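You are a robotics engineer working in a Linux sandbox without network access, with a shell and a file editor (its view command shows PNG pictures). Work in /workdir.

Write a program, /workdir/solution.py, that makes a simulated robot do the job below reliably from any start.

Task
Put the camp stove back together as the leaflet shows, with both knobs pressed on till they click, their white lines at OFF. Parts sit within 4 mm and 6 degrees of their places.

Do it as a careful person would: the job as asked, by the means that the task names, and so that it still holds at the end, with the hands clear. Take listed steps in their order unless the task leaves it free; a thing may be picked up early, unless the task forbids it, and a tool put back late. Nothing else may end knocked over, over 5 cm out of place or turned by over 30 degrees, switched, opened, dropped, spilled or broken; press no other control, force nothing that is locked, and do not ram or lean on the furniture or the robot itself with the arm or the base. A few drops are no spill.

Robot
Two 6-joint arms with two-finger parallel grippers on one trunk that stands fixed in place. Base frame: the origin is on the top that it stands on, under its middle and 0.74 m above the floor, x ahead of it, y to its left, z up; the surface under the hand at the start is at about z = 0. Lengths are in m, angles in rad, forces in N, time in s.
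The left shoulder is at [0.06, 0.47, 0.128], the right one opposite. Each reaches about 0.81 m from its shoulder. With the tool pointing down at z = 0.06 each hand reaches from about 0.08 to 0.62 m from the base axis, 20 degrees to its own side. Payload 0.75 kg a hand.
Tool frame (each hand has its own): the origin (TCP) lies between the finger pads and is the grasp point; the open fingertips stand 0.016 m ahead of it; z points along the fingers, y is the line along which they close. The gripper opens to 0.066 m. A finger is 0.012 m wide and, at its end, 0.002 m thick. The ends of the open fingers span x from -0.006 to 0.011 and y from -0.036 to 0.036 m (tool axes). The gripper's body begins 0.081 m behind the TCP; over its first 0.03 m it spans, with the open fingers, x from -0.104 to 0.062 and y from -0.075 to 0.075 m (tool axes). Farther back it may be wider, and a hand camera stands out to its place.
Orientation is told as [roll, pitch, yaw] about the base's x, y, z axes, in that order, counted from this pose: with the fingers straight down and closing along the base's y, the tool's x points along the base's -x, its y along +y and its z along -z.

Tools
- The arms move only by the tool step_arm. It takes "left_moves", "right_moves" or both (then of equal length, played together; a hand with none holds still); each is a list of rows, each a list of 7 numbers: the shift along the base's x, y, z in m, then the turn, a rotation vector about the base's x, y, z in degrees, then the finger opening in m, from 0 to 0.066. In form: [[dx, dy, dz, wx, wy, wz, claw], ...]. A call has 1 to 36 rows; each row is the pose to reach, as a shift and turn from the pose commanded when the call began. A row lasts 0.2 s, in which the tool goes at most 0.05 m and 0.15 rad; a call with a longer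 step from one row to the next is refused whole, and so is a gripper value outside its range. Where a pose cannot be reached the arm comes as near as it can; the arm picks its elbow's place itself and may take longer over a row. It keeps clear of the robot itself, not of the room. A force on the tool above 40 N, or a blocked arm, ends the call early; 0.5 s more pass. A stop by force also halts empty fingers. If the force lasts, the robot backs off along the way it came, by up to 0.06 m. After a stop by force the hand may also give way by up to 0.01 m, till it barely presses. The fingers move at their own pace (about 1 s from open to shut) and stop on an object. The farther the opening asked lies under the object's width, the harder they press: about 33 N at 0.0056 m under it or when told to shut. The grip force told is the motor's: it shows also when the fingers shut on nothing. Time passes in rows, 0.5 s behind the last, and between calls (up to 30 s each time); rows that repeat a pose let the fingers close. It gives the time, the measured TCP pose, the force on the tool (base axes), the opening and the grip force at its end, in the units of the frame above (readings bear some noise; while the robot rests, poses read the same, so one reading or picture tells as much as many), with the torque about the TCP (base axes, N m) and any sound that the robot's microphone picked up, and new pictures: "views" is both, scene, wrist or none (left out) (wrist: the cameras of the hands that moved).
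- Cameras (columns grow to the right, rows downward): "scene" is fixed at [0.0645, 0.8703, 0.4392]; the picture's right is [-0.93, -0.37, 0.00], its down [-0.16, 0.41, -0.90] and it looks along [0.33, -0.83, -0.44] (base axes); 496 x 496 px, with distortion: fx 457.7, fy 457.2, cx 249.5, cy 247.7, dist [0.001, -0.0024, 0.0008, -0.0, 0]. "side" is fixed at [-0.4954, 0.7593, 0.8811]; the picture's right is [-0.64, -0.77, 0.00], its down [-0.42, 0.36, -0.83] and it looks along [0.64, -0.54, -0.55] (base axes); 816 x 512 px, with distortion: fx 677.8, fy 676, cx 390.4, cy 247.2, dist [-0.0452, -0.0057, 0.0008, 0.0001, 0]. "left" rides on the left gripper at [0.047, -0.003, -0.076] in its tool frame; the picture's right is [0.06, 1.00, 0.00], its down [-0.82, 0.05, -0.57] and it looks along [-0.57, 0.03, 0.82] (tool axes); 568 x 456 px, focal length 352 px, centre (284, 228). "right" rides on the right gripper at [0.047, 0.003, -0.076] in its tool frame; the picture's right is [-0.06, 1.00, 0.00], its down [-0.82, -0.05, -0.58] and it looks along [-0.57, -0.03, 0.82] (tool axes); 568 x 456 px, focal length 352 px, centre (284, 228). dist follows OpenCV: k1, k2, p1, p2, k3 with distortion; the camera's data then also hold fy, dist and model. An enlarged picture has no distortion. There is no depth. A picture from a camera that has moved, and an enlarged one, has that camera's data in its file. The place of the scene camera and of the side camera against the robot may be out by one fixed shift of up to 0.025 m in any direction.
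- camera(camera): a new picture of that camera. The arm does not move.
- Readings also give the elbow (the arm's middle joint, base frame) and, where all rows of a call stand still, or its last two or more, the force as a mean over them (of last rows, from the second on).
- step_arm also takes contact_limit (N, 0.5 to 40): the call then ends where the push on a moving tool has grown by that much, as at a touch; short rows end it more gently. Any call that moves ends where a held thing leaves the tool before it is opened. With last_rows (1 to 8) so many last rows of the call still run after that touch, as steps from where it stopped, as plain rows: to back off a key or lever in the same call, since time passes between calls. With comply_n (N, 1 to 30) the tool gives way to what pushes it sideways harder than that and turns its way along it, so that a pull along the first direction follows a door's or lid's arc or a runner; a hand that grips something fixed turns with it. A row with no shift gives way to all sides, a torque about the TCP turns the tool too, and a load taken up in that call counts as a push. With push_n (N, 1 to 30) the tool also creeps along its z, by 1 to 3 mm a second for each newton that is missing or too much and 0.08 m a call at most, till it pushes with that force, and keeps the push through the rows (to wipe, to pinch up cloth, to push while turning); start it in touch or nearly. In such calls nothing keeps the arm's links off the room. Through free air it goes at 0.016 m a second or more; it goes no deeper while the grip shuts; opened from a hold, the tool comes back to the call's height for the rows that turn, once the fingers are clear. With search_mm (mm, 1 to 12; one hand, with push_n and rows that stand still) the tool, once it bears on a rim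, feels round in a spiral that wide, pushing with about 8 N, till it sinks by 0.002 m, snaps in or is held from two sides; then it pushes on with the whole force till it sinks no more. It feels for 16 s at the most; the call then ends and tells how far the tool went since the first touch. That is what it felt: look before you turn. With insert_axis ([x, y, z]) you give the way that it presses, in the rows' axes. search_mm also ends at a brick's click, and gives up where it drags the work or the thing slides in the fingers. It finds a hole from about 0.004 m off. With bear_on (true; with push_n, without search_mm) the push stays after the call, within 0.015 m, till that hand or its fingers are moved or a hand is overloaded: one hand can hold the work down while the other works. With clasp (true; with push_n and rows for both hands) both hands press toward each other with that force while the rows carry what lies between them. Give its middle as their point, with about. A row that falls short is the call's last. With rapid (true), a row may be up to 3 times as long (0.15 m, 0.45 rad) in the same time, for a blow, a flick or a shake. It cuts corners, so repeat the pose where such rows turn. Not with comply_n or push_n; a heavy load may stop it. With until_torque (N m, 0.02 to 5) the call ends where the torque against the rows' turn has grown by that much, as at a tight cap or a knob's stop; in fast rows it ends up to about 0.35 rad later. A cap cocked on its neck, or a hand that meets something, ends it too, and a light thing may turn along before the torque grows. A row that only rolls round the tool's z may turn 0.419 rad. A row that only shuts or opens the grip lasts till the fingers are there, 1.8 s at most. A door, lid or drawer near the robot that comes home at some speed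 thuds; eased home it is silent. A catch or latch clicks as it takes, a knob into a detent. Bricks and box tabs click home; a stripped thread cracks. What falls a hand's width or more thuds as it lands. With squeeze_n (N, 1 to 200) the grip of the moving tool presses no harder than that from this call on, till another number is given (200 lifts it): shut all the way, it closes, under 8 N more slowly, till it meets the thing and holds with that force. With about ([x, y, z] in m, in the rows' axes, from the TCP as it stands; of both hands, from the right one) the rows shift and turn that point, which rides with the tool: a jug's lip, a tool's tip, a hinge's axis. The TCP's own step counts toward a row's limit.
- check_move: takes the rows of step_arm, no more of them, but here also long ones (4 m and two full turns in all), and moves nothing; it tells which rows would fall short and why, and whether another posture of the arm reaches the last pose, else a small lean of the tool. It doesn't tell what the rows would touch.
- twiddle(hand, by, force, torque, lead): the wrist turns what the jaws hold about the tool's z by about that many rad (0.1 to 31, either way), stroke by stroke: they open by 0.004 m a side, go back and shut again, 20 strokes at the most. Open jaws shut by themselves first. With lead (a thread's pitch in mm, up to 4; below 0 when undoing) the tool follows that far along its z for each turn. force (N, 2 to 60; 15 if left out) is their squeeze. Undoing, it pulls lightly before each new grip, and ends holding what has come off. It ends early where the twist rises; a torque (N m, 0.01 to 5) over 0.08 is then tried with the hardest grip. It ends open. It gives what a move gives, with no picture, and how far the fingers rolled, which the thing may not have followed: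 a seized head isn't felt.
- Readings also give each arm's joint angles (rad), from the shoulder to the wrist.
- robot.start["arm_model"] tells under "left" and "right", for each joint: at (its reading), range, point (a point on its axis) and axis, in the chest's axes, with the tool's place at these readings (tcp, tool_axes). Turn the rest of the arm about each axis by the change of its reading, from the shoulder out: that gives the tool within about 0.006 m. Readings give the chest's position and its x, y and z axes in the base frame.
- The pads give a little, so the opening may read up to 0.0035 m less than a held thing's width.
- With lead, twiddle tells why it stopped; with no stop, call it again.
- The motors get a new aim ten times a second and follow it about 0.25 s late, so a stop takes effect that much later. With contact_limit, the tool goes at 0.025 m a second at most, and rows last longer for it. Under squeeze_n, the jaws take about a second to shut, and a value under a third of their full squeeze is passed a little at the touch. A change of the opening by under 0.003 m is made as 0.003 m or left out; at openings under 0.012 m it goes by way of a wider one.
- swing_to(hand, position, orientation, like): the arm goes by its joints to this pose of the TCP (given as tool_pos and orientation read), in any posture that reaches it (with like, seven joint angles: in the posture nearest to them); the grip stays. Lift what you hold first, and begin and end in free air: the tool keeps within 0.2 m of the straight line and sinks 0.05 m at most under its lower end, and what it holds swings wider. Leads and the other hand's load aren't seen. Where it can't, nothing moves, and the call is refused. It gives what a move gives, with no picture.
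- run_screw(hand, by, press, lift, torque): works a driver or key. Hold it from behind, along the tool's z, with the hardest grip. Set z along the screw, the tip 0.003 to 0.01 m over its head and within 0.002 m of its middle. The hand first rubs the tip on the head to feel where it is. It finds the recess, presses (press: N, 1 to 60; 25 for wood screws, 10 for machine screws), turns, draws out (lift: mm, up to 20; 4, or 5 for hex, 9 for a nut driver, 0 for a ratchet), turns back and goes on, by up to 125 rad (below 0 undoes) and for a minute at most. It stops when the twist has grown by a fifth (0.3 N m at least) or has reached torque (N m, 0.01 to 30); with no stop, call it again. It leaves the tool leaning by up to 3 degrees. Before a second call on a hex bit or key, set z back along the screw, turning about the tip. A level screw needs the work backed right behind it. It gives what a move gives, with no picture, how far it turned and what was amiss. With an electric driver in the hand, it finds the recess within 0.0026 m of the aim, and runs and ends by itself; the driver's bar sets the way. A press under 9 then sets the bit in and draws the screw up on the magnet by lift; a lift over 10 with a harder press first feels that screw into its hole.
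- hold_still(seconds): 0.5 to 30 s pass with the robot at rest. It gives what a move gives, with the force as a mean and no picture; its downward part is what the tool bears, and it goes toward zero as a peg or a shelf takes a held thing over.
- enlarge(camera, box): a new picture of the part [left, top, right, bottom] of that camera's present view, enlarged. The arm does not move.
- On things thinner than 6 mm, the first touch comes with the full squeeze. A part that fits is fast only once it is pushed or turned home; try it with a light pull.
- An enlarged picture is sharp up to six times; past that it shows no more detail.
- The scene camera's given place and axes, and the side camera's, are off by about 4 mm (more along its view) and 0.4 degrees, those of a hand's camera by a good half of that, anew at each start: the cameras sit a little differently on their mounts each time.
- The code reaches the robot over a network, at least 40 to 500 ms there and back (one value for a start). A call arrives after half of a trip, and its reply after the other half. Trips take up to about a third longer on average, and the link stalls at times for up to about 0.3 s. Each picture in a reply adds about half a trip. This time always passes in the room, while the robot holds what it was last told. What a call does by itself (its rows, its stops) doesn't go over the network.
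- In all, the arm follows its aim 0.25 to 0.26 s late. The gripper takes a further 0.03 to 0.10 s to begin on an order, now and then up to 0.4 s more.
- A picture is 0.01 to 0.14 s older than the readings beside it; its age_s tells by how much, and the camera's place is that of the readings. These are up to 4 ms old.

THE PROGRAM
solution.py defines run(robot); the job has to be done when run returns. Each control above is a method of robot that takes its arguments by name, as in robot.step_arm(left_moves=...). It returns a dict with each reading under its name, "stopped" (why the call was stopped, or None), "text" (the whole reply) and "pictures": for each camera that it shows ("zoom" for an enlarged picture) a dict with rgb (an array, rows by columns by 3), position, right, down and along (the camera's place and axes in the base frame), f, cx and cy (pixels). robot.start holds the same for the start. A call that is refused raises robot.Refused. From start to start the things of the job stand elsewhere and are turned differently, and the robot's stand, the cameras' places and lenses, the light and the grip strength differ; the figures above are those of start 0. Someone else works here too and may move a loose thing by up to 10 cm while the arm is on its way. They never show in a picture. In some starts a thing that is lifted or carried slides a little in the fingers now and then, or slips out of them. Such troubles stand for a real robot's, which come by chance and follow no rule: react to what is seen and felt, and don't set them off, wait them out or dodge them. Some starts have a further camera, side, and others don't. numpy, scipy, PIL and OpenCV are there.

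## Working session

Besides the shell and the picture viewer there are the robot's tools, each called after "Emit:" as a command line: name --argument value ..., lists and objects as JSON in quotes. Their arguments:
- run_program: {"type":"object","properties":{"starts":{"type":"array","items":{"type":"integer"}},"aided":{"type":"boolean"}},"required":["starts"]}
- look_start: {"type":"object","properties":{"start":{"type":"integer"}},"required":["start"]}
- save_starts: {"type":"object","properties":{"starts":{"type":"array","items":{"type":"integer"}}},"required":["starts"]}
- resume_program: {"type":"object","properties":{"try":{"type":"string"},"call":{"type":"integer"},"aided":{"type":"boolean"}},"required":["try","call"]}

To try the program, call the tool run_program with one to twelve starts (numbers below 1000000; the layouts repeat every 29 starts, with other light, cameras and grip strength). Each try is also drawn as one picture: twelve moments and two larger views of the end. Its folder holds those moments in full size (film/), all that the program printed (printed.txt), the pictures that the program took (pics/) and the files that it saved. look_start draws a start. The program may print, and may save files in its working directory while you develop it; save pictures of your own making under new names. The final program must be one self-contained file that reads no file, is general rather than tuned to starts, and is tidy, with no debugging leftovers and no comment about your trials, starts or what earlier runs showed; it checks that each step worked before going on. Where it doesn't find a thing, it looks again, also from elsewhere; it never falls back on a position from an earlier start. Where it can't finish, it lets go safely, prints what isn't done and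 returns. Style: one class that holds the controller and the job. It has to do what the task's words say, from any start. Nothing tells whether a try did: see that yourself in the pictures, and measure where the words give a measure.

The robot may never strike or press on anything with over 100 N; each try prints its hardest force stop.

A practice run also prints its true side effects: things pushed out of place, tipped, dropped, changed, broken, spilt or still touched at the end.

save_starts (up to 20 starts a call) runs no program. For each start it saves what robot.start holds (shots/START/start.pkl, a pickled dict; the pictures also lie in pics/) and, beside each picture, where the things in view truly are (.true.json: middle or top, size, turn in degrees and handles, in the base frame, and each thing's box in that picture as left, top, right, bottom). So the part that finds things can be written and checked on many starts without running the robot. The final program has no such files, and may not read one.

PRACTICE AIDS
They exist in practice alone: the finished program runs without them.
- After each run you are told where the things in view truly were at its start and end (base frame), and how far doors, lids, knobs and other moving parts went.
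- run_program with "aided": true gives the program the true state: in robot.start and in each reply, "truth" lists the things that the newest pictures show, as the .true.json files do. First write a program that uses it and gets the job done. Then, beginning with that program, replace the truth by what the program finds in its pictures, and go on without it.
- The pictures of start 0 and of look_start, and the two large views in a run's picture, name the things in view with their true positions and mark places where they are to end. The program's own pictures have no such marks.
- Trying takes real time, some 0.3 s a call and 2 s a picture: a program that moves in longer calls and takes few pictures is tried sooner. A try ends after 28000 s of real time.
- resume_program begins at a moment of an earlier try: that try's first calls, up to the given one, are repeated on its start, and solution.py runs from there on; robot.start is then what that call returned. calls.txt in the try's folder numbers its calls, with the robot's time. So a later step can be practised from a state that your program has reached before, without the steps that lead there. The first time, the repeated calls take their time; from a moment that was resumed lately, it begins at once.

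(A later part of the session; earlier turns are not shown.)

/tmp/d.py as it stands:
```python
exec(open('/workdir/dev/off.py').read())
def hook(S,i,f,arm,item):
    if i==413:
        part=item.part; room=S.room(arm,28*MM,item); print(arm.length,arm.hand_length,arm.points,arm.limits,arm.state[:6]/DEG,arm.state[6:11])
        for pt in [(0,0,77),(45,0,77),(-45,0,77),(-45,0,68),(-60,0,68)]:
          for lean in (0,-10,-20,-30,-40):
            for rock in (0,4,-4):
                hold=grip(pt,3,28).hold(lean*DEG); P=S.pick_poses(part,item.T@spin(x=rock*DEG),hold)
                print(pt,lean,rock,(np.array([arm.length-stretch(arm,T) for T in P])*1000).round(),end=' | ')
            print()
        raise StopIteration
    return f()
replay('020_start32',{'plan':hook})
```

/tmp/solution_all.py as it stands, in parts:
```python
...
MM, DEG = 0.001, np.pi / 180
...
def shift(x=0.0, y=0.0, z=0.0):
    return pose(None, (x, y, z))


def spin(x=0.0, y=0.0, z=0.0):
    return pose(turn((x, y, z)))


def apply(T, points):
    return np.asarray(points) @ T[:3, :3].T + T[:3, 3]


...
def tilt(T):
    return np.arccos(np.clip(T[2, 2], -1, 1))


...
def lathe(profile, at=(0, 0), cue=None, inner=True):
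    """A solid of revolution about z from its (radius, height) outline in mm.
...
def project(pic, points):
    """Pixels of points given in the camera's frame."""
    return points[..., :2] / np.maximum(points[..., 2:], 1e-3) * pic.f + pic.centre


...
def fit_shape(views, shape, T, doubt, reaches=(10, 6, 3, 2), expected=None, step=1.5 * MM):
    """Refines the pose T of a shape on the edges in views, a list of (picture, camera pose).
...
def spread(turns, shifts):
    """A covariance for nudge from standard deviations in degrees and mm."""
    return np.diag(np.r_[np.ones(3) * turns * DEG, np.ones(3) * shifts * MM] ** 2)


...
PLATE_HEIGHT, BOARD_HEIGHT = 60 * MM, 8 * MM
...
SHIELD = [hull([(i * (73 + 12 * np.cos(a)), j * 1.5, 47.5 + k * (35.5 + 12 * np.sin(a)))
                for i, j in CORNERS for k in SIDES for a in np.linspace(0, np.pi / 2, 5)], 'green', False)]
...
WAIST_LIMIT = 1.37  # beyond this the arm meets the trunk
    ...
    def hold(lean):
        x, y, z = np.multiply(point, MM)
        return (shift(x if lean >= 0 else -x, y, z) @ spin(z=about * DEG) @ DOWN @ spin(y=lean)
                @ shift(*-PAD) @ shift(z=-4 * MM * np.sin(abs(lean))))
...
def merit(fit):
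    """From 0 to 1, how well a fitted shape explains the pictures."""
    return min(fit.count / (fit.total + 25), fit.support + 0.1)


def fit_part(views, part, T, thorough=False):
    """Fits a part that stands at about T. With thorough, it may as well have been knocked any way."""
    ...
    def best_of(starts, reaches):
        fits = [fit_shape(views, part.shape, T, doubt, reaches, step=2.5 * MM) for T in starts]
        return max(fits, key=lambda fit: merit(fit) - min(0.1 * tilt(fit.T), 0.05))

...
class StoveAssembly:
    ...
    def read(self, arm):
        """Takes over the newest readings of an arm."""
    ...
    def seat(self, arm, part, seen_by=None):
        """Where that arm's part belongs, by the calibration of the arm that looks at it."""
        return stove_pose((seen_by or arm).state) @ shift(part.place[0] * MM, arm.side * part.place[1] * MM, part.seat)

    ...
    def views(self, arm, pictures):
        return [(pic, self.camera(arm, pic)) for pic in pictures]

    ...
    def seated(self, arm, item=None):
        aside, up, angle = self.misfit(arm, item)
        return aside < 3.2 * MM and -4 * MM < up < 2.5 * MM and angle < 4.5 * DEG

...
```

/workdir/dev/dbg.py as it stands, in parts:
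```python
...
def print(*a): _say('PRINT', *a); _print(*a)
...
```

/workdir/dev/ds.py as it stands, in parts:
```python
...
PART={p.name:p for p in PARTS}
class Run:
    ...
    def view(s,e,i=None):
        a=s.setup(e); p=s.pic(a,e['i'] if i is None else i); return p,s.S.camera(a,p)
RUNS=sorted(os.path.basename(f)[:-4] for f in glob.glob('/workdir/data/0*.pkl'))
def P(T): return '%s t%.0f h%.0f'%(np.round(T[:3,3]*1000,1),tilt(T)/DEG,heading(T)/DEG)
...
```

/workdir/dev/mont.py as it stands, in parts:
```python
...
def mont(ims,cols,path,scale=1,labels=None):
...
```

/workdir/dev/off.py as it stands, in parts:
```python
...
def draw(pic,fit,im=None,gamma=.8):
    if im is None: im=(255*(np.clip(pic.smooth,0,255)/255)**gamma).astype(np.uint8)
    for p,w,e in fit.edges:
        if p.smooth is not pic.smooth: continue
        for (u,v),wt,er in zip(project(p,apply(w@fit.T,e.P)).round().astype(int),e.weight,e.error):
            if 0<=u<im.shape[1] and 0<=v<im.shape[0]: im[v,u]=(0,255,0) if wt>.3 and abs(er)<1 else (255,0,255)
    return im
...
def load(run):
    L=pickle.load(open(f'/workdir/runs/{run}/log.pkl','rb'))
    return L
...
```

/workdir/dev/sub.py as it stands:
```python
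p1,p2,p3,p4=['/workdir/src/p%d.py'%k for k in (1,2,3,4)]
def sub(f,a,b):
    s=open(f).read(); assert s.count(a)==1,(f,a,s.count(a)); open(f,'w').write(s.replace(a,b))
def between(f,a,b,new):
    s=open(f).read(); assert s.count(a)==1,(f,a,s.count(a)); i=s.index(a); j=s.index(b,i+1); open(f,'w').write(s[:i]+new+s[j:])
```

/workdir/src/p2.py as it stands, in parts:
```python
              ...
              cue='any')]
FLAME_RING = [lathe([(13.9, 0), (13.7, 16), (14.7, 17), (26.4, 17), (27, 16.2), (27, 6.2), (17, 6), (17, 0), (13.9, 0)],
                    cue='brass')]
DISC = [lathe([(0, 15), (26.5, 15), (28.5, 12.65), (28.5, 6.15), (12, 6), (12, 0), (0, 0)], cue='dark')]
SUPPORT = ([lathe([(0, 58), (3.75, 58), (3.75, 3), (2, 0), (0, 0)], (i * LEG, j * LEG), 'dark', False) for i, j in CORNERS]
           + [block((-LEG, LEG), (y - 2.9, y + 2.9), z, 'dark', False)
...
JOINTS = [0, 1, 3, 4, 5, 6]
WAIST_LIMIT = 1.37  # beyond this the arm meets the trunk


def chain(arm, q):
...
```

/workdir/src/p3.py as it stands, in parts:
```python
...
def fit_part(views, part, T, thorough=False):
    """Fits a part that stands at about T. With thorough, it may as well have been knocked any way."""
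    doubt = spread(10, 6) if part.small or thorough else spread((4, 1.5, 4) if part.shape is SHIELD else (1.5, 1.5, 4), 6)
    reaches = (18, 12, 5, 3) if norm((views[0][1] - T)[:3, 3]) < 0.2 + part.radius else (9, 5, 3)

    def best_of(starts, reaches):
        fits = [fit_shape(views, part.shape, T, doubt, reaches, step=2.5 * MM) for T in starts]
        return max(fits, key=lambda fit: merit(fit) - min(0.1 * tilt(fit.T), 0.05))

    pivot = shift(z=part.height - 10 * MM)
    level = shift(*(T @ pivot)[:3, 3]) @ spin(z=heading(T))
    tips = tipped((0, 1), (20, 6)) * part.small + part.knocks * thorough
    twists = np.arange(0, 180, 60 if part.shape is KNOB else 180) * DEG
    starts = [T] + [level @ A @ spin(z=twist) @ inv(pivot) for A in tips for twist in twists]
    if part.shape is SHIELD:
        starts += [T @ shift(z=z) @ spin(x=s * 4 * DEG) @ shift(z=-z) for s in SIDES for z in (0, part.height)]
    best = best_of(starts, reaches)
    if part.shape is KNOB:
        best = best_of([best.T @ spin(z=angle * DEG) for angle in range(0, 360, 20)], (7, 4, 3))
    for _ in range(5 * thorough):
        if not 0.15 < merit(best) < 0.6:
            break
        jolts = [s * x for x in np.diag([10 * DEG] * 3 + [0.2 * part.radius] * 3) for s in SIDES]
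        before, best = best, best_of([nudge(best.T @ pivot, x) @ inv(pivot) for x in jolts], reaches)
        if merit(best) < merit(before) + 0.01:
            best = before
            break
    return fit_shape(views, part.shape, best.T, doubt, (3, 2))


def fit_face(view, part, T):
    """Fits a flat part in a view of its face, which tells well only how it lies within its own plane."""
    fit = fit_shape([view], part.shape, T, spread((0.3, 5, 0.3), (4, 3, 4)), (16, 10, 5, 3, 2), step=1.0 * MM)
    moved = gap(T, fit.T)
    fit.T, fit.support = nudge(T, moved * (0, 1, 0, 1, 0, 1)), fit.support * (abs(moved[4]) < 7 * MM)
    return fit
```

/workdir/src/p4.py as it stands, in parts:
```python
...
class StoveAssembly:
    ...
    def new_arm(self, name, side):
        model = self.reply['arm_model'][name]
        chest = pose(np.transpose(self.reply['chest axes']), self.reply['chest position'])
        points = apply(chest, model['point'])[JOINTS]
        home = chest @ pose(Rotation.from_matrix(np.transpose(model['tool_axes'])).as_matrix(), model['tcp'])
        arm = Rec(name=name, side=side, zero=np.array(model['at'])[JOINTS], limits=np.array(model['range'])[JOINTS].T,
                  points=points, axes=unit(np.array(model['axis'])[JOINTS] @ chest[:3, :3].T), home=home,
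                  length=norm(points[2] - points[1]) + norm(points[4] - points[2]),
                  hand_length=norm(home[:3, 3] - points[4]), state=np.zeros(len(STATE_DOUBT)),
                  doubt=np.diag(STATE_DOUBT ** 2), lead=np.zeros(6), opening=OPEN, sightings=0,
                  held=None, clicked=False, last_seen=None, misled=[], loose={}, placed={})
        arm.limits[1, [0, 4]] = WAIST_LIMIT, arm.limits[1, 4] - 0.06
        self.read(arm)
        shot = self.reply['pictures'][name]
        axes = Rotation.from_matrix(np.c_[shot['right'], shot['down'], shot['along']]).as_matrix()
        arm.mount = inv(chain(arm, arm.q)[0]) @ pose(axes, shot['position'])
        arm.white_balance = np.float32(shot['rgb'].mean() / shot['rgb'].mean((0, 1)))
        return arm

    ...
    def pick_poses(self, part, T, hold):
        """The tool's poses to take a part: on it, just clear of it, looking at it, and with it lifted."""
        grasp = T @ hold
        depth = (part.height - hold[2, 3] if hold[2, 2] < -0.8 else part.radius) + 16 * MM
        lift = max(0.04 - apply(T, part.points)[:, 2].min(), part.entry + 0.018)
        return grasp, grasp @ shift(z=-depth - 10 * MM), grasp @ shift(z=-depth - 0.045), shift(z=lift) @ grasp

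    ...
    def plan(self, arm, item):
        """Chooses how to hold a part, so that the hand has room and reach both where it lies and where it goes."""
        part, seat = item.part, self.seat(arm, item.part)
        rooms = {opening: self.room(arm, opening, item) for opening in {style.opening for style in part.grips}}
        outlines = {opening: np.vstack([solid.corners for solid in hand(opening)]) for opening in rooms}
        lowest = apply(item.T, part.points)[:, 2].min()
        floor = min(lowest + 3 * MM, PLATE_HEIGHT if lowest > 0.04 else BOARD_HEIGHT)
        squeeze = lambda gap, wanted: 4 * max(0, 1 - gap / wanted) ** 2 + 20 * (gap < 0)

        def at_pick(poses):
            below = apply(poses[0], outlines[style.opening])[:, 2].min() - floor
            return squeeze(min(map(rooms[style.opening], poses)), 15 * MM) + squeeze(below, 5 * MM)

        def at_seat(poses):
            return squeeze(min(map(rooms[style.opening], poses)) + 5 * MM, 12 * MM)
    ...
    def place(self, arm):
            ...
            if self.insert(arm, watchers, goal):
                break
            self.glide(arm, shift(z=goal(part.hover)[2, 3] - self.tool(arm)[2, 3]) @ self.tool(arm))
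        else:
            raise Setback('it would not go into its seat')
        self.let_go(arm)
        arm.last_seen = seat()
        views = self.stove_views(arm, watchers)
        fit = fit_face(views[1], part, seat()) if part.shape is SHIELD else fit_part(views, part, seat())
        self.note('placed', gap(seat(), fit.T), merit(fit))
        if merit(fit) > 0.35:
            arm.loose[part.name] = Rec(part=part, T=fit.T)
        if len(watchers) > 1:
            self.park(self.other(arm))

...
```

View /tmp/a.png

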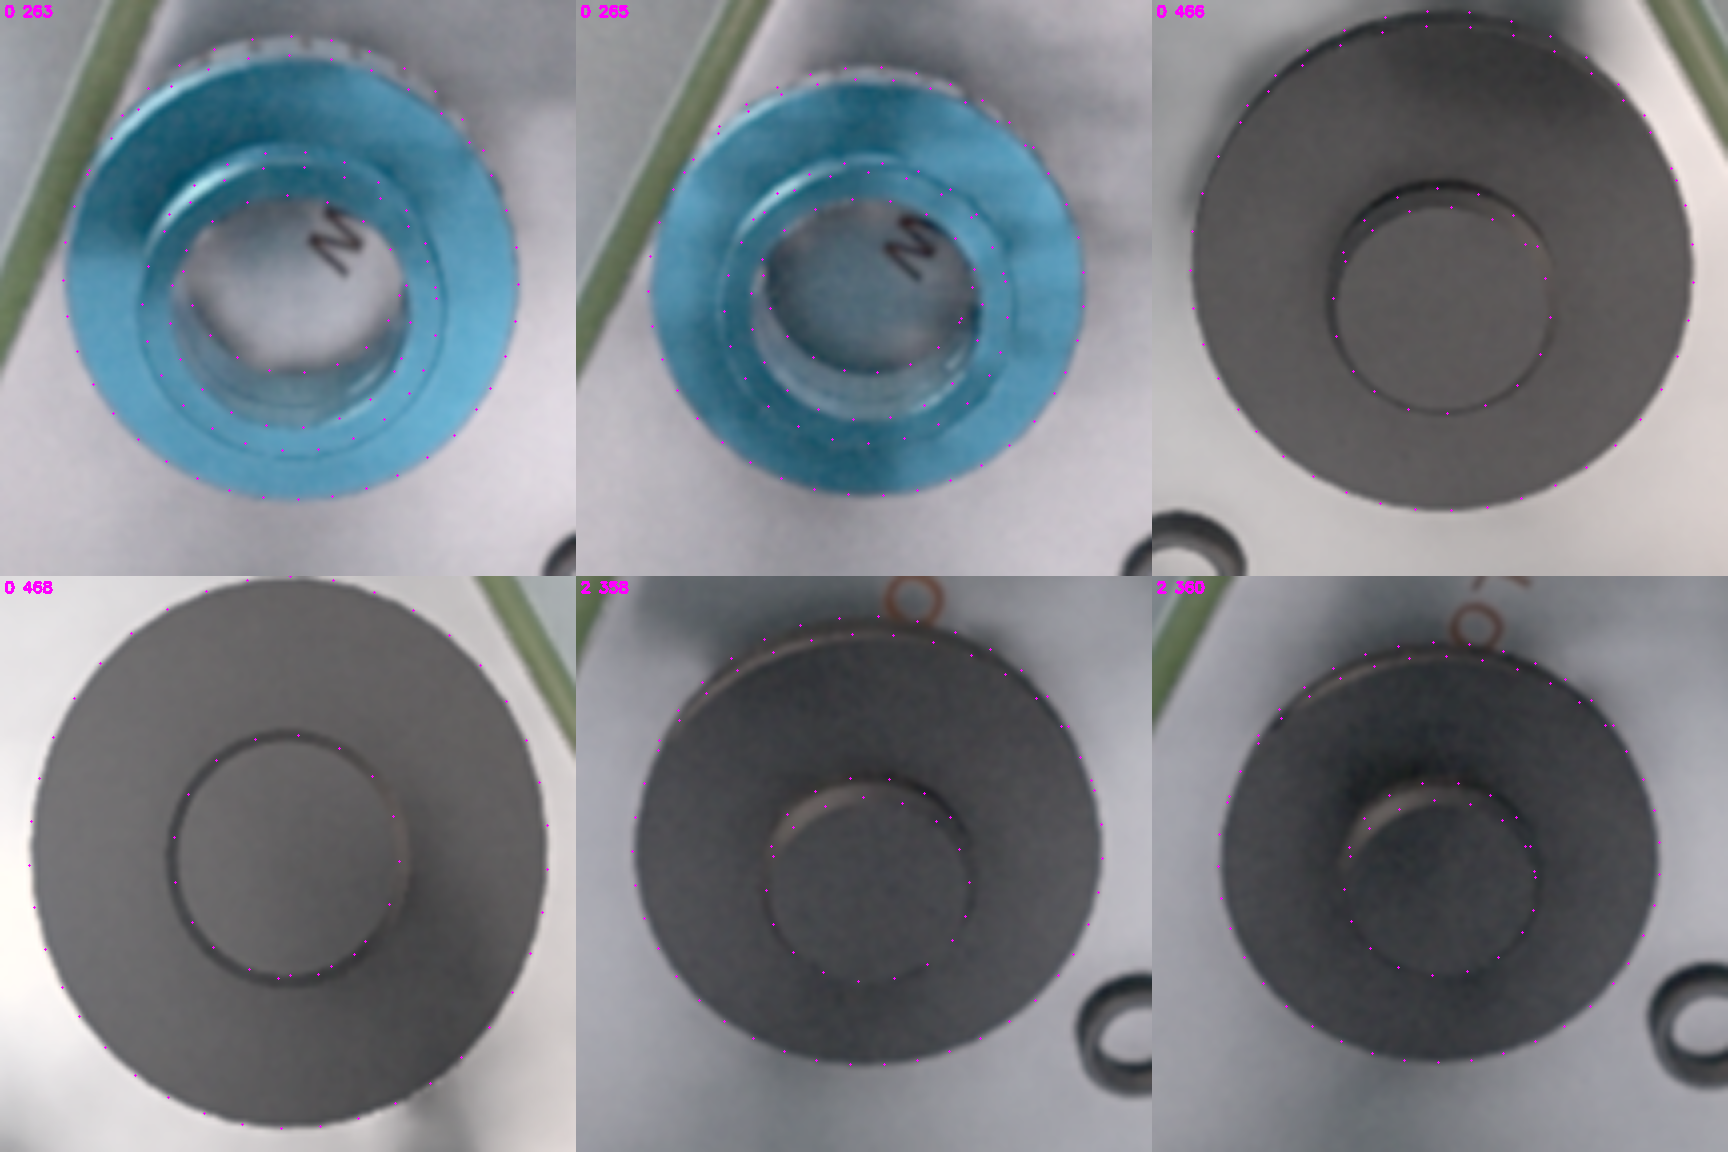

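```bash
cd /workdir; python - <<'E'
exec(open('/workdir/dev/sub.py').read())
between(p2,"FLAME_RING = ","SUPPORT = ","""FLAME_RING = [lathe([(13.9, 0), (13.7, 16), (14.7, 17), (26.4, 17), (27, 16.2), (27, 6.2), (18, 6), (16.9, 0), (13.9, 0)],
                    cue='brass')]
DISC = [lathe([(0, 15), (26.5, 15), (28.5, 12.65), (28.5, 6.15), (13, 6), (12, 0), (0, 0)], cue='dark')]
""")
sub(p4,"        arm.limits[1, [0, 4]] = WAIST_LIMIT, arm.limits[1, 4] - 0.06\n","        arm.limits[1, 0], arm.limits[:, 4] = WAIST_LIMIT, (WRIST_LIMIT, arm.limits[1, 4] - 0.06)\n")
sub(p2,"WAIST_LIMIT = 1.37  # beyond this the arm meets the trunk\n","WAIST_LIMIT = 1.37  # beyond this the arm meets the trunk\nWRIST_LIMIT = 0.2  # the wrist doesn't pass through the straight\n")
E
cat > dev/t/f8.py <<'E'
exec(open('/workdir/dev/ds.py').read())
def both(v,part,T):
    """T upright"""
    doubt=spread(10,6); reaches=(18,12,5,3) if norm((v[1]-T)[:3,3])<.2+part.radius else (9,5,3)
    out=[]
    for A in (np.eye(4),spin(x=np.pi)):
        fs=[fit_shape([v],part.shape,shift(z=dz)@T@shift(z=part.height/2)@A@shift(z=-part.height/2),doubt,reaches,step=2.5*MM) for dz in (-.006,0,.006)]
        fs=[fit_shape([v],part.shape,f.T,doubt,(3,2)) for f in fs]
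        f=max(fs,key=lambda f:f.count-.3*f.total); out.append((f.count,f.total,f.support,apply(f.T,part.points)[:,2].min()*1000))
    return out
rows=[]
for run,arm,name,calls,xy,lev in (('022_start0','left','flame ring',(261,263,265,267,272,277,282),(277.5,10),59),('022_start0','right','burner disc',(464,466,468,470,475,480,485),(282.4,-86.9),59),('022_start2','left','burner disc',(356,358,360),(307.2,2.4),59),('021_start44','right','flame ring',(217,219,221,235,238,279,281),None,7)):
    R=Run(run); part=PART[name]
    for i in calls:
        if (i,arm) not in R.looks: print('none',run,i); continue
        v=R.view(R.looks[i,arm])
        if xy: T=shift(xy[0]*MM,xy[1]*MM,lev*MM)
        else:
            e=[e for e in R.E if e['what']=='look' and e['arm']==arm and name in e['loose'] and e['i']>=max(i,219)][0]; T=shift(*e['loose'][name][:2,3],lev*MM)
        rows.append((1,run,i,name,norm((v[1]-T)[:3,3]),both(v,part,T)))
for run in RUNS:
    if run[:3]=='022': continue
    R=Run(run)
    for e in R.E:
        if e['what'] in('refit','inspect') and e.get('part') in('burner base','flame ring','burner disc') and 'after' in e and (e['i'],e['arm']) in R.looks and not(run=='021_start44' and e['part']=='flame ring' and e['i']>215):
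            v=R.view(R.looks[e['i'],e['arm']]); rows.append((0,run,e['i'],e['part'],norm((v[1]-e['after'])[:3,3]),both(v,PART[e['part']],e['after'])))
pickle.dump(rows,open('/tmp/rows.pkl','wb'))
E
time python dev/t/f8.py; python - <<'E'
import pickle,numpy as np
rows=pickle.load(open('/tmp/rows.pkl','rb'))
m=lambda f:min(f[0]/(f[1]+25),f[2]+.1)
for r in rows:
    if r[0]: print(r[1],r[2],r[3],'d%.2f'%r[4],*['| n%.0f/%d s%.2f z%.1f m%.2f'%(*f,m(f)) for f in r[5]])
for name in('burner base','flame ring','burner disc'):
  for label,sc in (('merit',m),)+tuple(('c-%.1ft'%k,lambda f,k=k:f[0]-k*f[1]) for k in(0,.2,.3,.4,.5)):
    d=lambda fl:np.sort([sc(r[5][1])-sc(r[5][0]) for r in rows if r[0]==fl and r[3]==name])
    print(name,label,len(d(0)),'upright top',np.round(d(0)[-6:],2),'median',np.round(np.median(d(0)),2),'flipped',np.round(d(1),2))
E
```

```text
022_start0 261 flame ring d0.29 | n256/402 s0.56 z49.7 m0.60 | n284/362 s0.69 z53.2 m0.73
022_start0 263 flame ring d0.18 | n234/417 s0.61 z51.3 m0.53 | n250/355 s0.67 z56.9 m0.66
022_start0 265 flame ring d0.19 | n246/412 s0.64 z52.5 m0.56 | n237/352 s0.62 z57.0 m0.63
022_start0 267 flame ring d0.27 | n221/406 s0.49 z50.6 m0.51 | n277/360 s0.69 z54.3 m0.72
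022_start0 272 flame ring d0.27 | n219/411 s0.52 z46.0 m0.50 | n266/362 s0.66 z53.9 m0.69
022_start0 277 flame ring d0.27 | n212/410 s0.53 z45.3 m0.49 | n270/363 s0.67 z53.8 m0.69
022_start0 282 flame ring d0.27 | n237/411 s0.57 z45.1 m0.54 | n271/362 s0.67 z54.3 m0.70
022_start0 464 burner disc d0.28 | n162/251 s1.00 z50.0 m0.59 | n188/245 s0.84 z57.1 m0.70
022_start0 466 burner disc d0.17 | n136/269 s0.28 z63.0 m0.38 | n199/242 s0.92 z58.2 m0.74
022_start0 468 burner disc d0.17 | n124/232 s1.00 z54.2 m0.48 | n169/207 s0.86 z57.4 m0.73
022_start0 470 burner disc d0.26 | n179/261 s1.00 z49.5 m0.63 | n196/247 s0.86 z57.5 m0.72
022_start0 475 burner disc d0.26 | n192/267 s0.88 z49.5 m0.66 | n203/250 s0.85 z57.6 m0.74
022_start0 480 burner disc d0.26 | n194/269 s0.93 z49.5 m0.66 | n201/250 s0.82 z57.6 m0.73
022_start0 485 burner disc d0.26 | n192/269 s0.87 z49.7 m0.65 | n201/250 s0.82 z57.5 m0.73
022_start2 356 burner disc d0.29 | n152/234 s1.00 z49.9 m0.59 | n182/236 s0.86 z48.6 m0.70
022_start2 358 burner disc d0.18 | n173/273 s0.97 z53.8 m0.58 | n167/244 s0.80 z57.4 m0.62
022_start2 360 burner disc d0.19 | n161/273 s0.99 z53.5 m0.54 | n165/244 s0.82 z57.0 m0.61
021_start44 217 flame ring d0.34 | n293/399 s0.75 z-5.3 m0.69 | n277/364 s0.74 z1.2 m0.71
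021_start44 219 flame ring d0.15 | n241/415 s0.64 z0.7 m0.55 | n241/353 s0.70 z5.3 m0.64
021_start44 221 flame ring d0.12 | n197/411 s0.60 z-1.3 m0.45 | n217/345 s0.71 z6.0 m0.59
021_start44 235 flame ring d0.15 | n216/415 s0.67 z-1.8 m0.49 | n236/350 s0.64 z5.3 m0.63
021_start44 238 flame ring d0.12 | n205/413 s0.62 z-1.5 m0.47 | n235/347 s0.75 z5.9 m0.63
021_start44 279 flame ring d0.23 | n60/408 s0.07 z-4.8 m0.14 | n51/340 s0.10 z-1.6 m0.14
021_start44 281 flame ring d0.19 | n53/396 s0.09 z6.8 m0.12 | n45/327 s0.08 z2.5 m0.13
burner base merit 89 upright top [-0.04 -0.03 -0.03 -0.02  0.    0.01] median -0.14 flipped []
burner base c-0.0t 89 upright top [-164.71 -160.95 -155.16 -148.44 -147.75 -119.65] median -200.16 flipped []
burner base c-0.2t 89 upright top [-114.11 -112.15  -99.96  -99.24  -94.95  -70.45] median -150.24 flipped []
burner base c-0.3t 89 upright top [-88.81 -87.75 -74.64 -72.36 -68.55 -45.85] median -124.88 flipped []
burner base c-0.4t 89 upright top [-63.51 -63.35 -50.04 -44.76 -42.15 -21.25] median -99.62 flipped []
burner base c-0.5t 89 upright top [-38.95 -38.21 -25.44 -17.16 -15.75   3.35] median -73.66 flipped []
flame ring merit 83 upright top [-0.27 -0.27 -0.24 -0.21 -0.16  0.15] median -0.38 flipped [0.   0.   0.02 0.07 0.09 0.13 0.13 0.13 0.14 0.16 0.16 0.18 0.21 0.21]
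flame ring c-0.0t 83 upright top [-148.18 -134.55 -134.2  -110.7   -90.73   27.58] median -191.03 flipped [-1.524e+01 -9.360e+00 -8.920e+00 -7.810e+00  5.000e-02  1.583e+01
  1.967e+01  1.978e+01  2.812e+01  3.043e+01  3.395e+01  4.668e+01
  5.589e+01  5.806e+01]
flame ring c-0.2t 83 upright top [-130.98 -123.75 -119.2   -99.3   -75.93   44.38] median -176.6 flipped [-8.24  3.08  4.24  5.99 12.45 28.23 32.78 32.87 36.12 43.63 43.75 56.48
 65.09 67.46]
flame ring c-0.3t 83 upright top [-122.38 -118.35 -111.7   -93.6   -68.53   52.78] median -169.28 flipped [-4.74  9.08 11.04 12.89 18.65 34.43 39.28 39.47 40.12 48.65 50.23 61.38
 69.69 72.16]
flame ring c-0.4t 83 upright top [-113.78 -112.95 -104.2   -87.9   -61.13   61.18] median -162.78 flipped [-1.24 15.08 17.84 19.79 24.85 40.63 44.12 45.78 46.07 53.55 56.83 66.28
 74.29 76.86]
flame ring c-0.5t 83 upright top [-107.55 -105.18  -96.7   -82.2   -53.73   69.58] median -156.28 flipped [ 2.26 21.08 24.64 26.69 31.05 46.83 48.12 52.28 52.67 58.45 63.43 71.18
 78.89 81.56]
burner disc merit 100 upright top [-0.07 -0.05 -0.05 -0.05 -0.04 -0.03] median -0.16 flipped [0.04 0.07 0.07 0.08 0.08 0.1  0.11 0.11 0.25 0.37]
burner disc c-0.0t 100 upright top [-29.39 -26.59 -26.38 -24.51 -24.23 -17.82] median -59.0 flipped [-6.27  4.3   6.74  9.   11.12 17.26 26.27 30.46 44.77 62.61]
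burner disc c-0.2t 100 upright top [-23.96 -22.51 -21.59 -20.58 -18.23 -11.82] median -53.84 flipped [-0.47 10.1  10.54 12.8  14.52 20.06 27.47 30.06 49.77 68.01]
burner disc c-0.3t 100 upright top [-21.51 -21.06 -17.69 -17.68 -15.23  -8.82] median -51.25 flipped [ 2.43 12.44 13.   14.7  16.22 21.46 28.07 29.86 52.27 70.71]
burner disc c-0.4t 100 upright top [-20.42 -18.16 -14.78 -13.79 -12.23  -5.82] median -48.6 flipped [ 5.33 14.34 15.9  16.6  17.92 22.86 28.67 29.66 54.77 73.41]
burner disc c-0.5t 100 upright top [-16.62 -15.26 -11.88  -9.89  -9.23  -2.82] median -45.55 flipped [ 8.23 16.24 18.5  18.8  19.62 24.26 29.27 29.46 57.27 76.11]
real	0m26.226s
user	0m24.889s
sys	0m0.763s
```

```bash
cd /workdir; python - <<'E'
exec(open('/workdir/dev/sub.py').read())
sub(p3,"""    reaches = (18, 12, 5, 3) if norm((views[0][1] - T)[:3, 3]) < 0.2 + part.radius else (9, 5, 3)
""","""    close = norm((views[0][1] - T)[:3, 3]) < 0.2 + part.radius
    reaches = (18, 12, 5, 3) if close else (9, 5, 3)
""")
sub(p3,"""    return fit_shape(views, part.shape, best.T, doubt, (3, 2))


def fit_face""","""    fits = [best]
    if part.small and (close or thorough):
        over = best.T @ shift(z=part.height) @ spin(x=np.pi)
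        fits += [best_of([over @ shift(z=z * MM) for z in (-12, -6, 0, 6, 12)], reaches)]
    fits = [fit_shape(views, part.shape, fit.T, doubt, (3, 2)) for fit in fits]
    return max(fits, key=lambda fit: fit.count - 0.3 * fit.total)


def fit_face""")
sub(p4,"""        grasp = T @ hold
        depth = (part.height - hold[2, 3] if hold[2, 2] < -0.8 else part.radius) + 16 * MM
        lift = max(0.04 - apply(T, part.points)[:, 2].min(), part.entry + 0.018)
""","""        lowest = apply(T, part.points)[:, 2].min()
        grasp = shift(z=max(PLATE_HEIGHT - lowest, 0) if lowest > 0.04 else 0) @ T @ hold
        depth = (part.height - hold[2, 3] if hold[2, 2] < -0.8 else part.radius) + 16 * MM
        lift = max(0.04 - lowest, part.entry + 0.018)
""")
sub(p4,"floor = min(lowest + 3 * MM, PLATE_HEIGHT if lowest > 0.04 else BOARD_HEIGHT)","floor = PLATE_HEIGHT if lowest > 0.04 else min(lowest + 3 * MM, BOARD_HEIGHT)")
E
cat > dev/t/f9.py <<'E'
exec(open('/workdir/dev/ds.py').read())
import re
t0=time.time(); n=0; bad=[]
for run in RUNS:
    R=Run(run); cur=None
    for line in open(f'/workdir/runs/{run}/trace.txt'):
        m=re.match(r'#\d+ t\d+ plan (\w+) (.*) w\d',line)
        if m: cur=m.groups()
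        m=re.match(r'#(\d+) placed',line)
        if m and PART[cur[1]].small:
            i=int(m.group(1)); e=R.looks.get((i,cur[0]))
            if not e: continue
            v=R.view(e); part=PART[cur[1]]; seat=R.S.seat(R.arms[cur[0]],part)
            f=fit_part([v],part,seat); n+=1; it=Rec(part=part,T=f.T)
            if not R.S.seated(R.arms[cur[0]],it) or merit(f)<.45: print('placed',run,i,cur,P(inv(seat)@f.T),'m%.2f'%merit(f),'| was',line.strip())
    if run[:3]=='022': continue
    for e in R.E:
        if e['what'] in('refit','inspect') and PART[e['part']].small and 'after' in e and (e['i'],e['arm']) in R.looks:
            v=R.view(R.looks[e['i'],e['arm']]); f=fit_part([v],PART[e['part']],e['before']); n+=1
            if tilt(f.T)>30*DEG: print(e['what'],run,e['i'],e['part'],P(f.T),'m%.2f'%merit(f),'| was',P(e['after']))
print(n,time.time()-t0)
R=Run('022_start0')
for i in (168,170,172,174,176,178):
    v=R.view(R.looks[i,'right']); f=fit_part([v],PART['burner base'],shift(.299,-.048,.065),True); print(i,P(f.T),np.round(f.T[:3,2],2),merit(f),f.count,f.total)
E
python dev/t/f9.py
```

```text
placed 020_start28 208 ('left', 'burner disc') [-0.5 -0.4  0.4] t9 h-1 m0.42 | was #208 placed rot[-0.1 -0.1 -0.2] pos[-0.  -0.  -1.2] 0.57
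placed 020_start32 104 ('left', 'burner base') [ 1.4  0.1 -1.5] t5 h1 m0.70 | was #104 placed rot[ 0.1  0.1 -0. ] pos[-0.1  0.9 -1.4] 0.78
placed 020_start45 263 ('right', 'burner disc') [-0.5  0.4 15.7] t175 h96 m0.48 | was #263 placed rot[-3.  -2.4  0.9] pos[ 0.5 -0.5 -3.1] 0.47
placed 020_start46 387 ('right', 'knob') [-0.1 -0.1 -0.2] t1 h-5 m0.78 | was #387 placed rot[-0.8  1.2 -4.8] pos[-0.3  0.  -0.8] 0.71
placed 021_start34 233 ('left', 'burner disc') [-0.6  2.2  1.6] t8 h1 m0.44 | was #233 placed rot[ 4.   8.9 -0.2] pos[-2.8  1.2  3.5] 0.41
placed 021_start38 522 ('right', 'knob') [-11.3  -8.9  14.8] t160 h151 m0.13 | was #522 placed rot[-0.5  0.9 -0.1] pos[-0.1 -1.  -0.3] 0.78
placed 021_start42 334 ('right', 'burner disc') [ 1.4 -2.1  2. ] t4 h0 m0.43 | was #334 placed rot[ 1.2 -3.1 -0.4] pos[ 0.6 -1.  -2.2] 0.47
placed 021_start42 476 ('right', 'knob') [ 6.8 -0.1 -1. ] t23 h95 m0.16 | was #476 placed rot[-1.3  1.4  0. ] pos[-0.1 -1.1 -0.8] 0.64
placed 021_start44 277 ('right', 'flame ring') [ 0.7  0.1 20.3] t180 h96 m0.65 | was #277 placed rot[-0.5 -8.9 -1.2] pos[ 2.8 -0.8 -3.4] 0.49
placed 021_start44 324 ('right', 'flame ring') [-1.3  0.4 20.4] t180 h82 m0.66 | was #324 placed rot[-0.9 -4.1 -0.3] pos[ 0.3  0.8 -2.3] 0.55
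refit 021_start44 219 flame ring [ 368.7 -451.    23.1] t179 h75 m0.66 | was [ 368.5 -450.8    0.7] t0 h12
refit 021_start44 221 flame ring [ 369.1 -450.8   23.4] t179 h129 m0.59 | was [ 368.6 -450.7    1.2] t1 h14
refit 021_start44 235 flame ring [ 374.6 -444.4   23.1] t179 h62 m0.61 | was [ 374.5 -444.2    0.7] t3 h-4
refit 021_start44 238 flame ring [ 375.2 -443.9   22.8] t180 h-164 m0.53 | was [ 374.3 -444.     1.1] t2 h-7
refit 021_start44 279 flame ring [ 398.8 -185.7  104. ] t179 h-172 m0.62 | was [ 399.3 -185.6   80.5] t4 h44
refit 021_start44 281 flame ring [ 399.  -186.1  104.2] t180 h-35 m0.63 | was [ 399.3 -186.1   81.3] t3 h44
placed 021_start47 364 ('right', 'knob') [ 0.1  0.2 -2. ] t6 h0 m0.66 | was #364 placed rot[-0.2  0.9  0.5] pos[ 0.   0.1 -0.5] 0.65
placed 021_start53 221 ('left', 'burner disc') [-1.6  1.7  2.5] t9 h-2 m0.46 | was #221 placed rot[ 0.5 -0.1 -0.5] pos[-1.1  0.2 -1.3] 0.54
placed 021_start57 237 ('left', 'burner disc') [ 1.1 -1.4 -1.3] t0 h0 m0.44 | was #237 placed rot[-0.3  0.1  0.9] pos[ 1.6 -0.4 -1.3] 0.44
placed 021_start57 395 ('right', 'knob') [ 0.6 -7.2 12.8] t180 h30 m0.01 | was #395 placed rot[-0.3  1.  -0.2] pos[ 1.3 -2.2 -1.5] 0.78
placed 022_start0 405 ('left', 'burner disc') [-1.8  2.3 -6.2] t6 h2 m0.47 | was #405 placed rot[-4.2  1.4  5.8] pos[-2.3  0.6 -7. ] 0.53
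placed 022_start0 439 ('left', 'burner disc') [ 4.7 -3.9  4.9] t176 h65 m0.47 | was #439 placed rot[-0.9  0.8  3.7] pos[ 1.1  0.1 -2.8] 0.41
529 72.50135684013367
168 [300.1 -48.5  78.6] t90 h-59 [-0.49 -0.87  0.01] 0.7166799 264.45486 344
170 [297.2 -52.6  88. ] t167 h-69 [-0.13 -0.19 -0.97] 0.46822593 98.327446 185
172 [303.5 -35.2  21. ] t95 h25 [-0.48 -0.87 -0.09] 0.6857755 124.81114 157
174 [299.4 -47.2  82.8] t143 h29 [-0.29 -0.52 -0.8 ] 0.5702005 115.1805 177
176 [302.4 -41.8  77.1] t149 h47 [-0.29 -0.42 -0.86] 0.5147628 102.95257 175
178 [301.9 -43.   81.7] t158 h49 [-0.21 -0.31 -0.93] 0.4666166 92.856705 174
```

```bash
cd /workdir; grep -B14 -m1 '^#522 placed' runs/021_start38/trace.txt | cut -c1-160; cat > dev/t/f10.py <<'E'
exec(open('/workdir/dev/ds.py').read())
ims=[];lab=[]
for run,i,arm,name in (('020_start28',208,'left','burner disc'),('020_start45',263,'right','burner disc'),('021_start34',233,'left','burner disc'),('021_start42',334,'right','burner disc'),('021_start53',221,'left','burner disc'),('022_start0',439,'left','burner disc'),('020_start32',104,'left','burner base'),('021_start47',364,'right','knob')):
    R=Run(run); v=R.view(R.looks[i,arm]); part=PART[name]; seat=R.S.seat(R.arms[arm],part)
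    f=fit_shape([v],part.shape,seat,spread(1,1.5),(5,3,2)); print(run,i,P(inv(seat)@f.T),'m%.2f n%d/%d s%.2f'%(merit(f),f.count,f.total,f.support))
    im=draw(v[0],f,gamma=.55); u,w=project(v[0],apply(inv(v[1])@seat,(0,0,.01))).round().astype(int)
    ims.append(cv2.resize(np.pad(im,((200,200),(200,200),(0,0)))[w+200-105:w+200+105,u+200-105:u+200+105],None,fx=2,fy=2,interpolation=cv2.INTER_NEAREST)); lab.append('%s %d'%(run,i))
mont(ims,4,'/tmp/a.png',1,lab)
E
python dev/t/f10.py
```

```text
#489 t687 search right knob False
#489 refit SETBACK it is not where it was
#489 pick SETBACK it is not where it was
#495 t694 search right knob False
#497 t697 search right knob [ 558.  -544.5    8.9] tilt 15 head 168
#497 t697 plan right knob w36 lean 10 pick 78 place -90
#499 t702 refit m0.75 [ 559.2 -544.     5.8] tilt 22 head 149
#499 t702 plan right knob w36 lean 20 pick 61 place -90
#501 t706 refit m0.78 [ 559.2 -543.8    5.8] tilt 22 head 149
#504 t709 approach short -0.7 aside 0.5
#508 t719 measure_held True seen+ m0.76 w35.4 rot[-15.9 -14.6  88.5] pos[  0.1  -0.2 -19.9] off rot[-0.6  3.2  0.3] pos[ 0.  -2.2 65.2]
#512 t723 approach short -2.1 aside 0.9
#513 t724 measure_held True seen+ m0.78 w35.4 rot[-15.9 -14.6  88.6] pos[  0.1  -0.2 -19.9] off rot[-0.3  0.5  0.1] pos[-0.8 -0.4 19.9]
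#516 t727 approach short -1.8 aside 0.6
#522 placed rot[-0.5  0.9 -0.1] pos[-0.1 -1.  -0.3] 0.78
020_start28 208 [ 0.  -0.  -1.1] t0 h-0 m0.58 n164/260 s0.76
020_start45 263 [ 0.2 -0.1 -3. ] t0 h-0 m0.47 n120/232 s1.00
021_start34 233 [ 0.2  1.5 -0.9] t1 h0 m0.57 n167/266 s0.63
021_start42 334 [ 0.8 -0.7 -0.8] t0 h-0 m0.39 n100/232 s0.49
021_start53 221 [-0.6  1.  -1.1] t0 h0 m0.55 n161/269 s0.79
022_start0 439 [ 0.9 -0.5 -2.5] t1 h-0 m0.38 n134/264 s0.28
020_start32 104 [ 0.6  0.7 -1.3] t0 h0 m0.78 n342/415 s0.78
021_start47 364 [ 0.1  0.1 -0.4] t1 h0 m0.65 n147/203 s0.73
```

View /tmp/a.png

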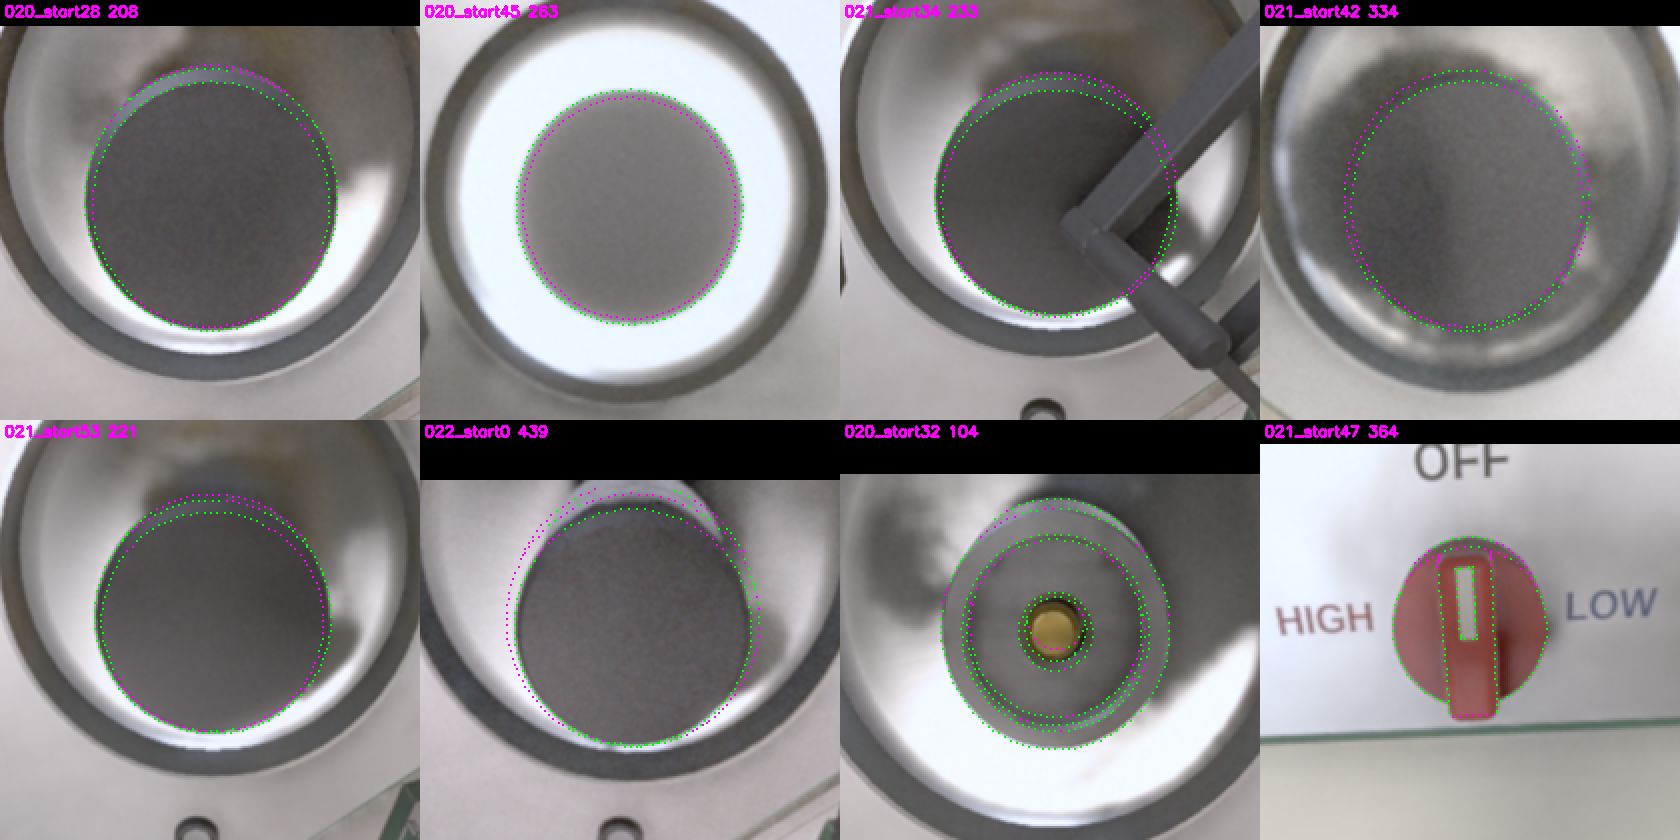

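```bash
cd /workdir; python - <<'E'
exec(open('/workdir/dev/sub.py').read())
sub(p3,"    return max(fits, key=lambda fit: fit.count - 0.3 * fit.total)\n","    return max(fits, key=lambda fit: fit.count - 0.3 * fit.total - 4 * (fit.T[:3, 2] @ T[:3, 2] < 0))\n")
sub(p3,"def fit_face(view, part, T):",'''def fit_placed(views, part, T):
    """Fits a part that has been let go at T, where it is taken to be unless another pose fits clearly better."""
    near, free = fit_shape(views, part.shape, T, spread(1, 1.5), (5, 3, 2)), fit_part(views, part, T)
    return free if merit(free) > merit(near) + 0.08 else near


def fit_face(view, part, T):''')
sub(p4,"if part.shape is SHIELD else fit_part(views, part, seat())","if part.shape is SHIELD else fit_placed(views, part, seat())")
E
cat > dev/t/f9.py <<'E'
exec(open('/workdir/dev/ds.py').read())
import re
t0=time.time(); n=0; bad=[]; M={}
for run in RUNS:
    R=Run(run); cur=None
    for line in open(f'/workdir/runs/{run}/trace.txt'):
        m=re.match(r'#\d+ t\d+ plan (\w+) (.*) w(\d+)',line)
        if m: cur=m.groups()
        m=re.match(r'#(\d+) placed',line)
        if m and cur[1]!='wind shield' and cur[2]!='36':
            i=int(m.group(1)); e=R.looks.get((i,cur[0]))
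            if not e: continue
            v=R.view(e); part=PART[cur[1]]; seat=R.S.seat(R.arms[cur[0]],part)
            f=fit_placed([v],part,seat); n+=1; it=Rec(part=part,T=f.T); M.setdefault(cur[1],[]).append(merit(f))
            if not R.S.seated(R.arms[cur[0]],it) or merit(f)<.4: print('placed',run,i,cur,P(inv(seat)@f.T),'m%.2f'%merit(f),'| was',line.strip())
    if run[:3]=='022': continue
    for e in R.E:
        if e['what'] in('refit','inspect') and e['part']=='wind shield' and (e['i'],e['arm']) in R.looks:
            v=R.view(R.looks[e['i'],e['arm']]); f=fit_part([v],PART[e['part']],e['before']); n+=1
            if merit(f)<.5 and norm((v[1]-f.T)[:3,3])>.19:
                g=fit_part([v],PART[e['part']],e['before'],True); print(e['what'],run,e['i'],'d%.2f'%norm((v[1]-f.T)[:3,3]),P(f.T),'m%.2f'%merit(f),'| thorough',P(g.T),'m%.2f'%merit(g),'| was','after' in e and P(e['after']))
print(n,time.time()-t0)
for k,v in M.items(): print(k,np.percentile(v,[0,10,50,90]))
E
python dev/t/f9.py
```

```text
refit 020_start39 445 d0.25 [ 592.7 -383.5   13.9] t7 h90 m0.50 | thorough [ 597.8 -404.6    5.4] t5 h90 m0.80 | was [ 597.2 -382.1    6.2] t5 h90
refit 020_start43 385 d0.20 [586.9 381.7   3.7] t4 h93 m0.48 | thorough [605.2 398.3   7. ] t9 h92 m0.73 | was [593.5 384.9   6.1] t0 h92
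placed 021_start42 334 ('right', 'burner disc', '57') [ 0.8 -0.7 -0.8] t0 h-0 m0.39 | was #334 placed rot[ 1.2 -3.1 -0.4] pos[ 0.6 -1.  -2.2] 0.47
placed 021_start44 277 ('right', 'flame ring', '54') [ 0.7  0.1 20.3] t180 h96 m0.65 | was #277 placed rot[-0.5 -8.9 -1.2] pos[ 2.8 -0.8 -3.4] 0.49
placed 021_start44 324 ('right', 'flame ring', '54') [-1.3  0.4 20.4] t180 h82 m0.66 | was #324 placed rot[-0.9 -4.1 -0.3] pos[ 0.3  0.8 -2.3] 0.55
refit 021_start52 398 d0.19 [612.2 339.9   6.5] t3 h89 m0.39 | thorough [620.4 352.7   0.5] t8 h89 m0.81 | was [606.9 339.6   6.5] t0 h89
placed 022_start0 405 ('left', 'burner disc', '57') [-1.8  2.3 -6.2] t6 h2 m0.47 | was #405 placed rot[-4.2  1.4  5.8] pos[-2.3  0.6 -7. ] 0.53
placed 022_start0 439 ('left', 'burner disc', '57') [ 0.9 -0.5 -2.5] t1 h-0 m0.38 | was #439 placed rot[-0.9  0.8  3.7] pos[ 1.1  0.1 -2.8] 0.41
338 30.21947169303894
drip ring [0.46 0.51 0.64 0.73]
burner base [0.58 0.64 0.73 0.79]
flame ring [0.61 0.64 0.68 0.74]
burner disc [0.38 0.43 0.55 0.64]
pan support [0.63 0.67 0.7  0.74]
knob [0.65 0.74 0.77 0.79]
```

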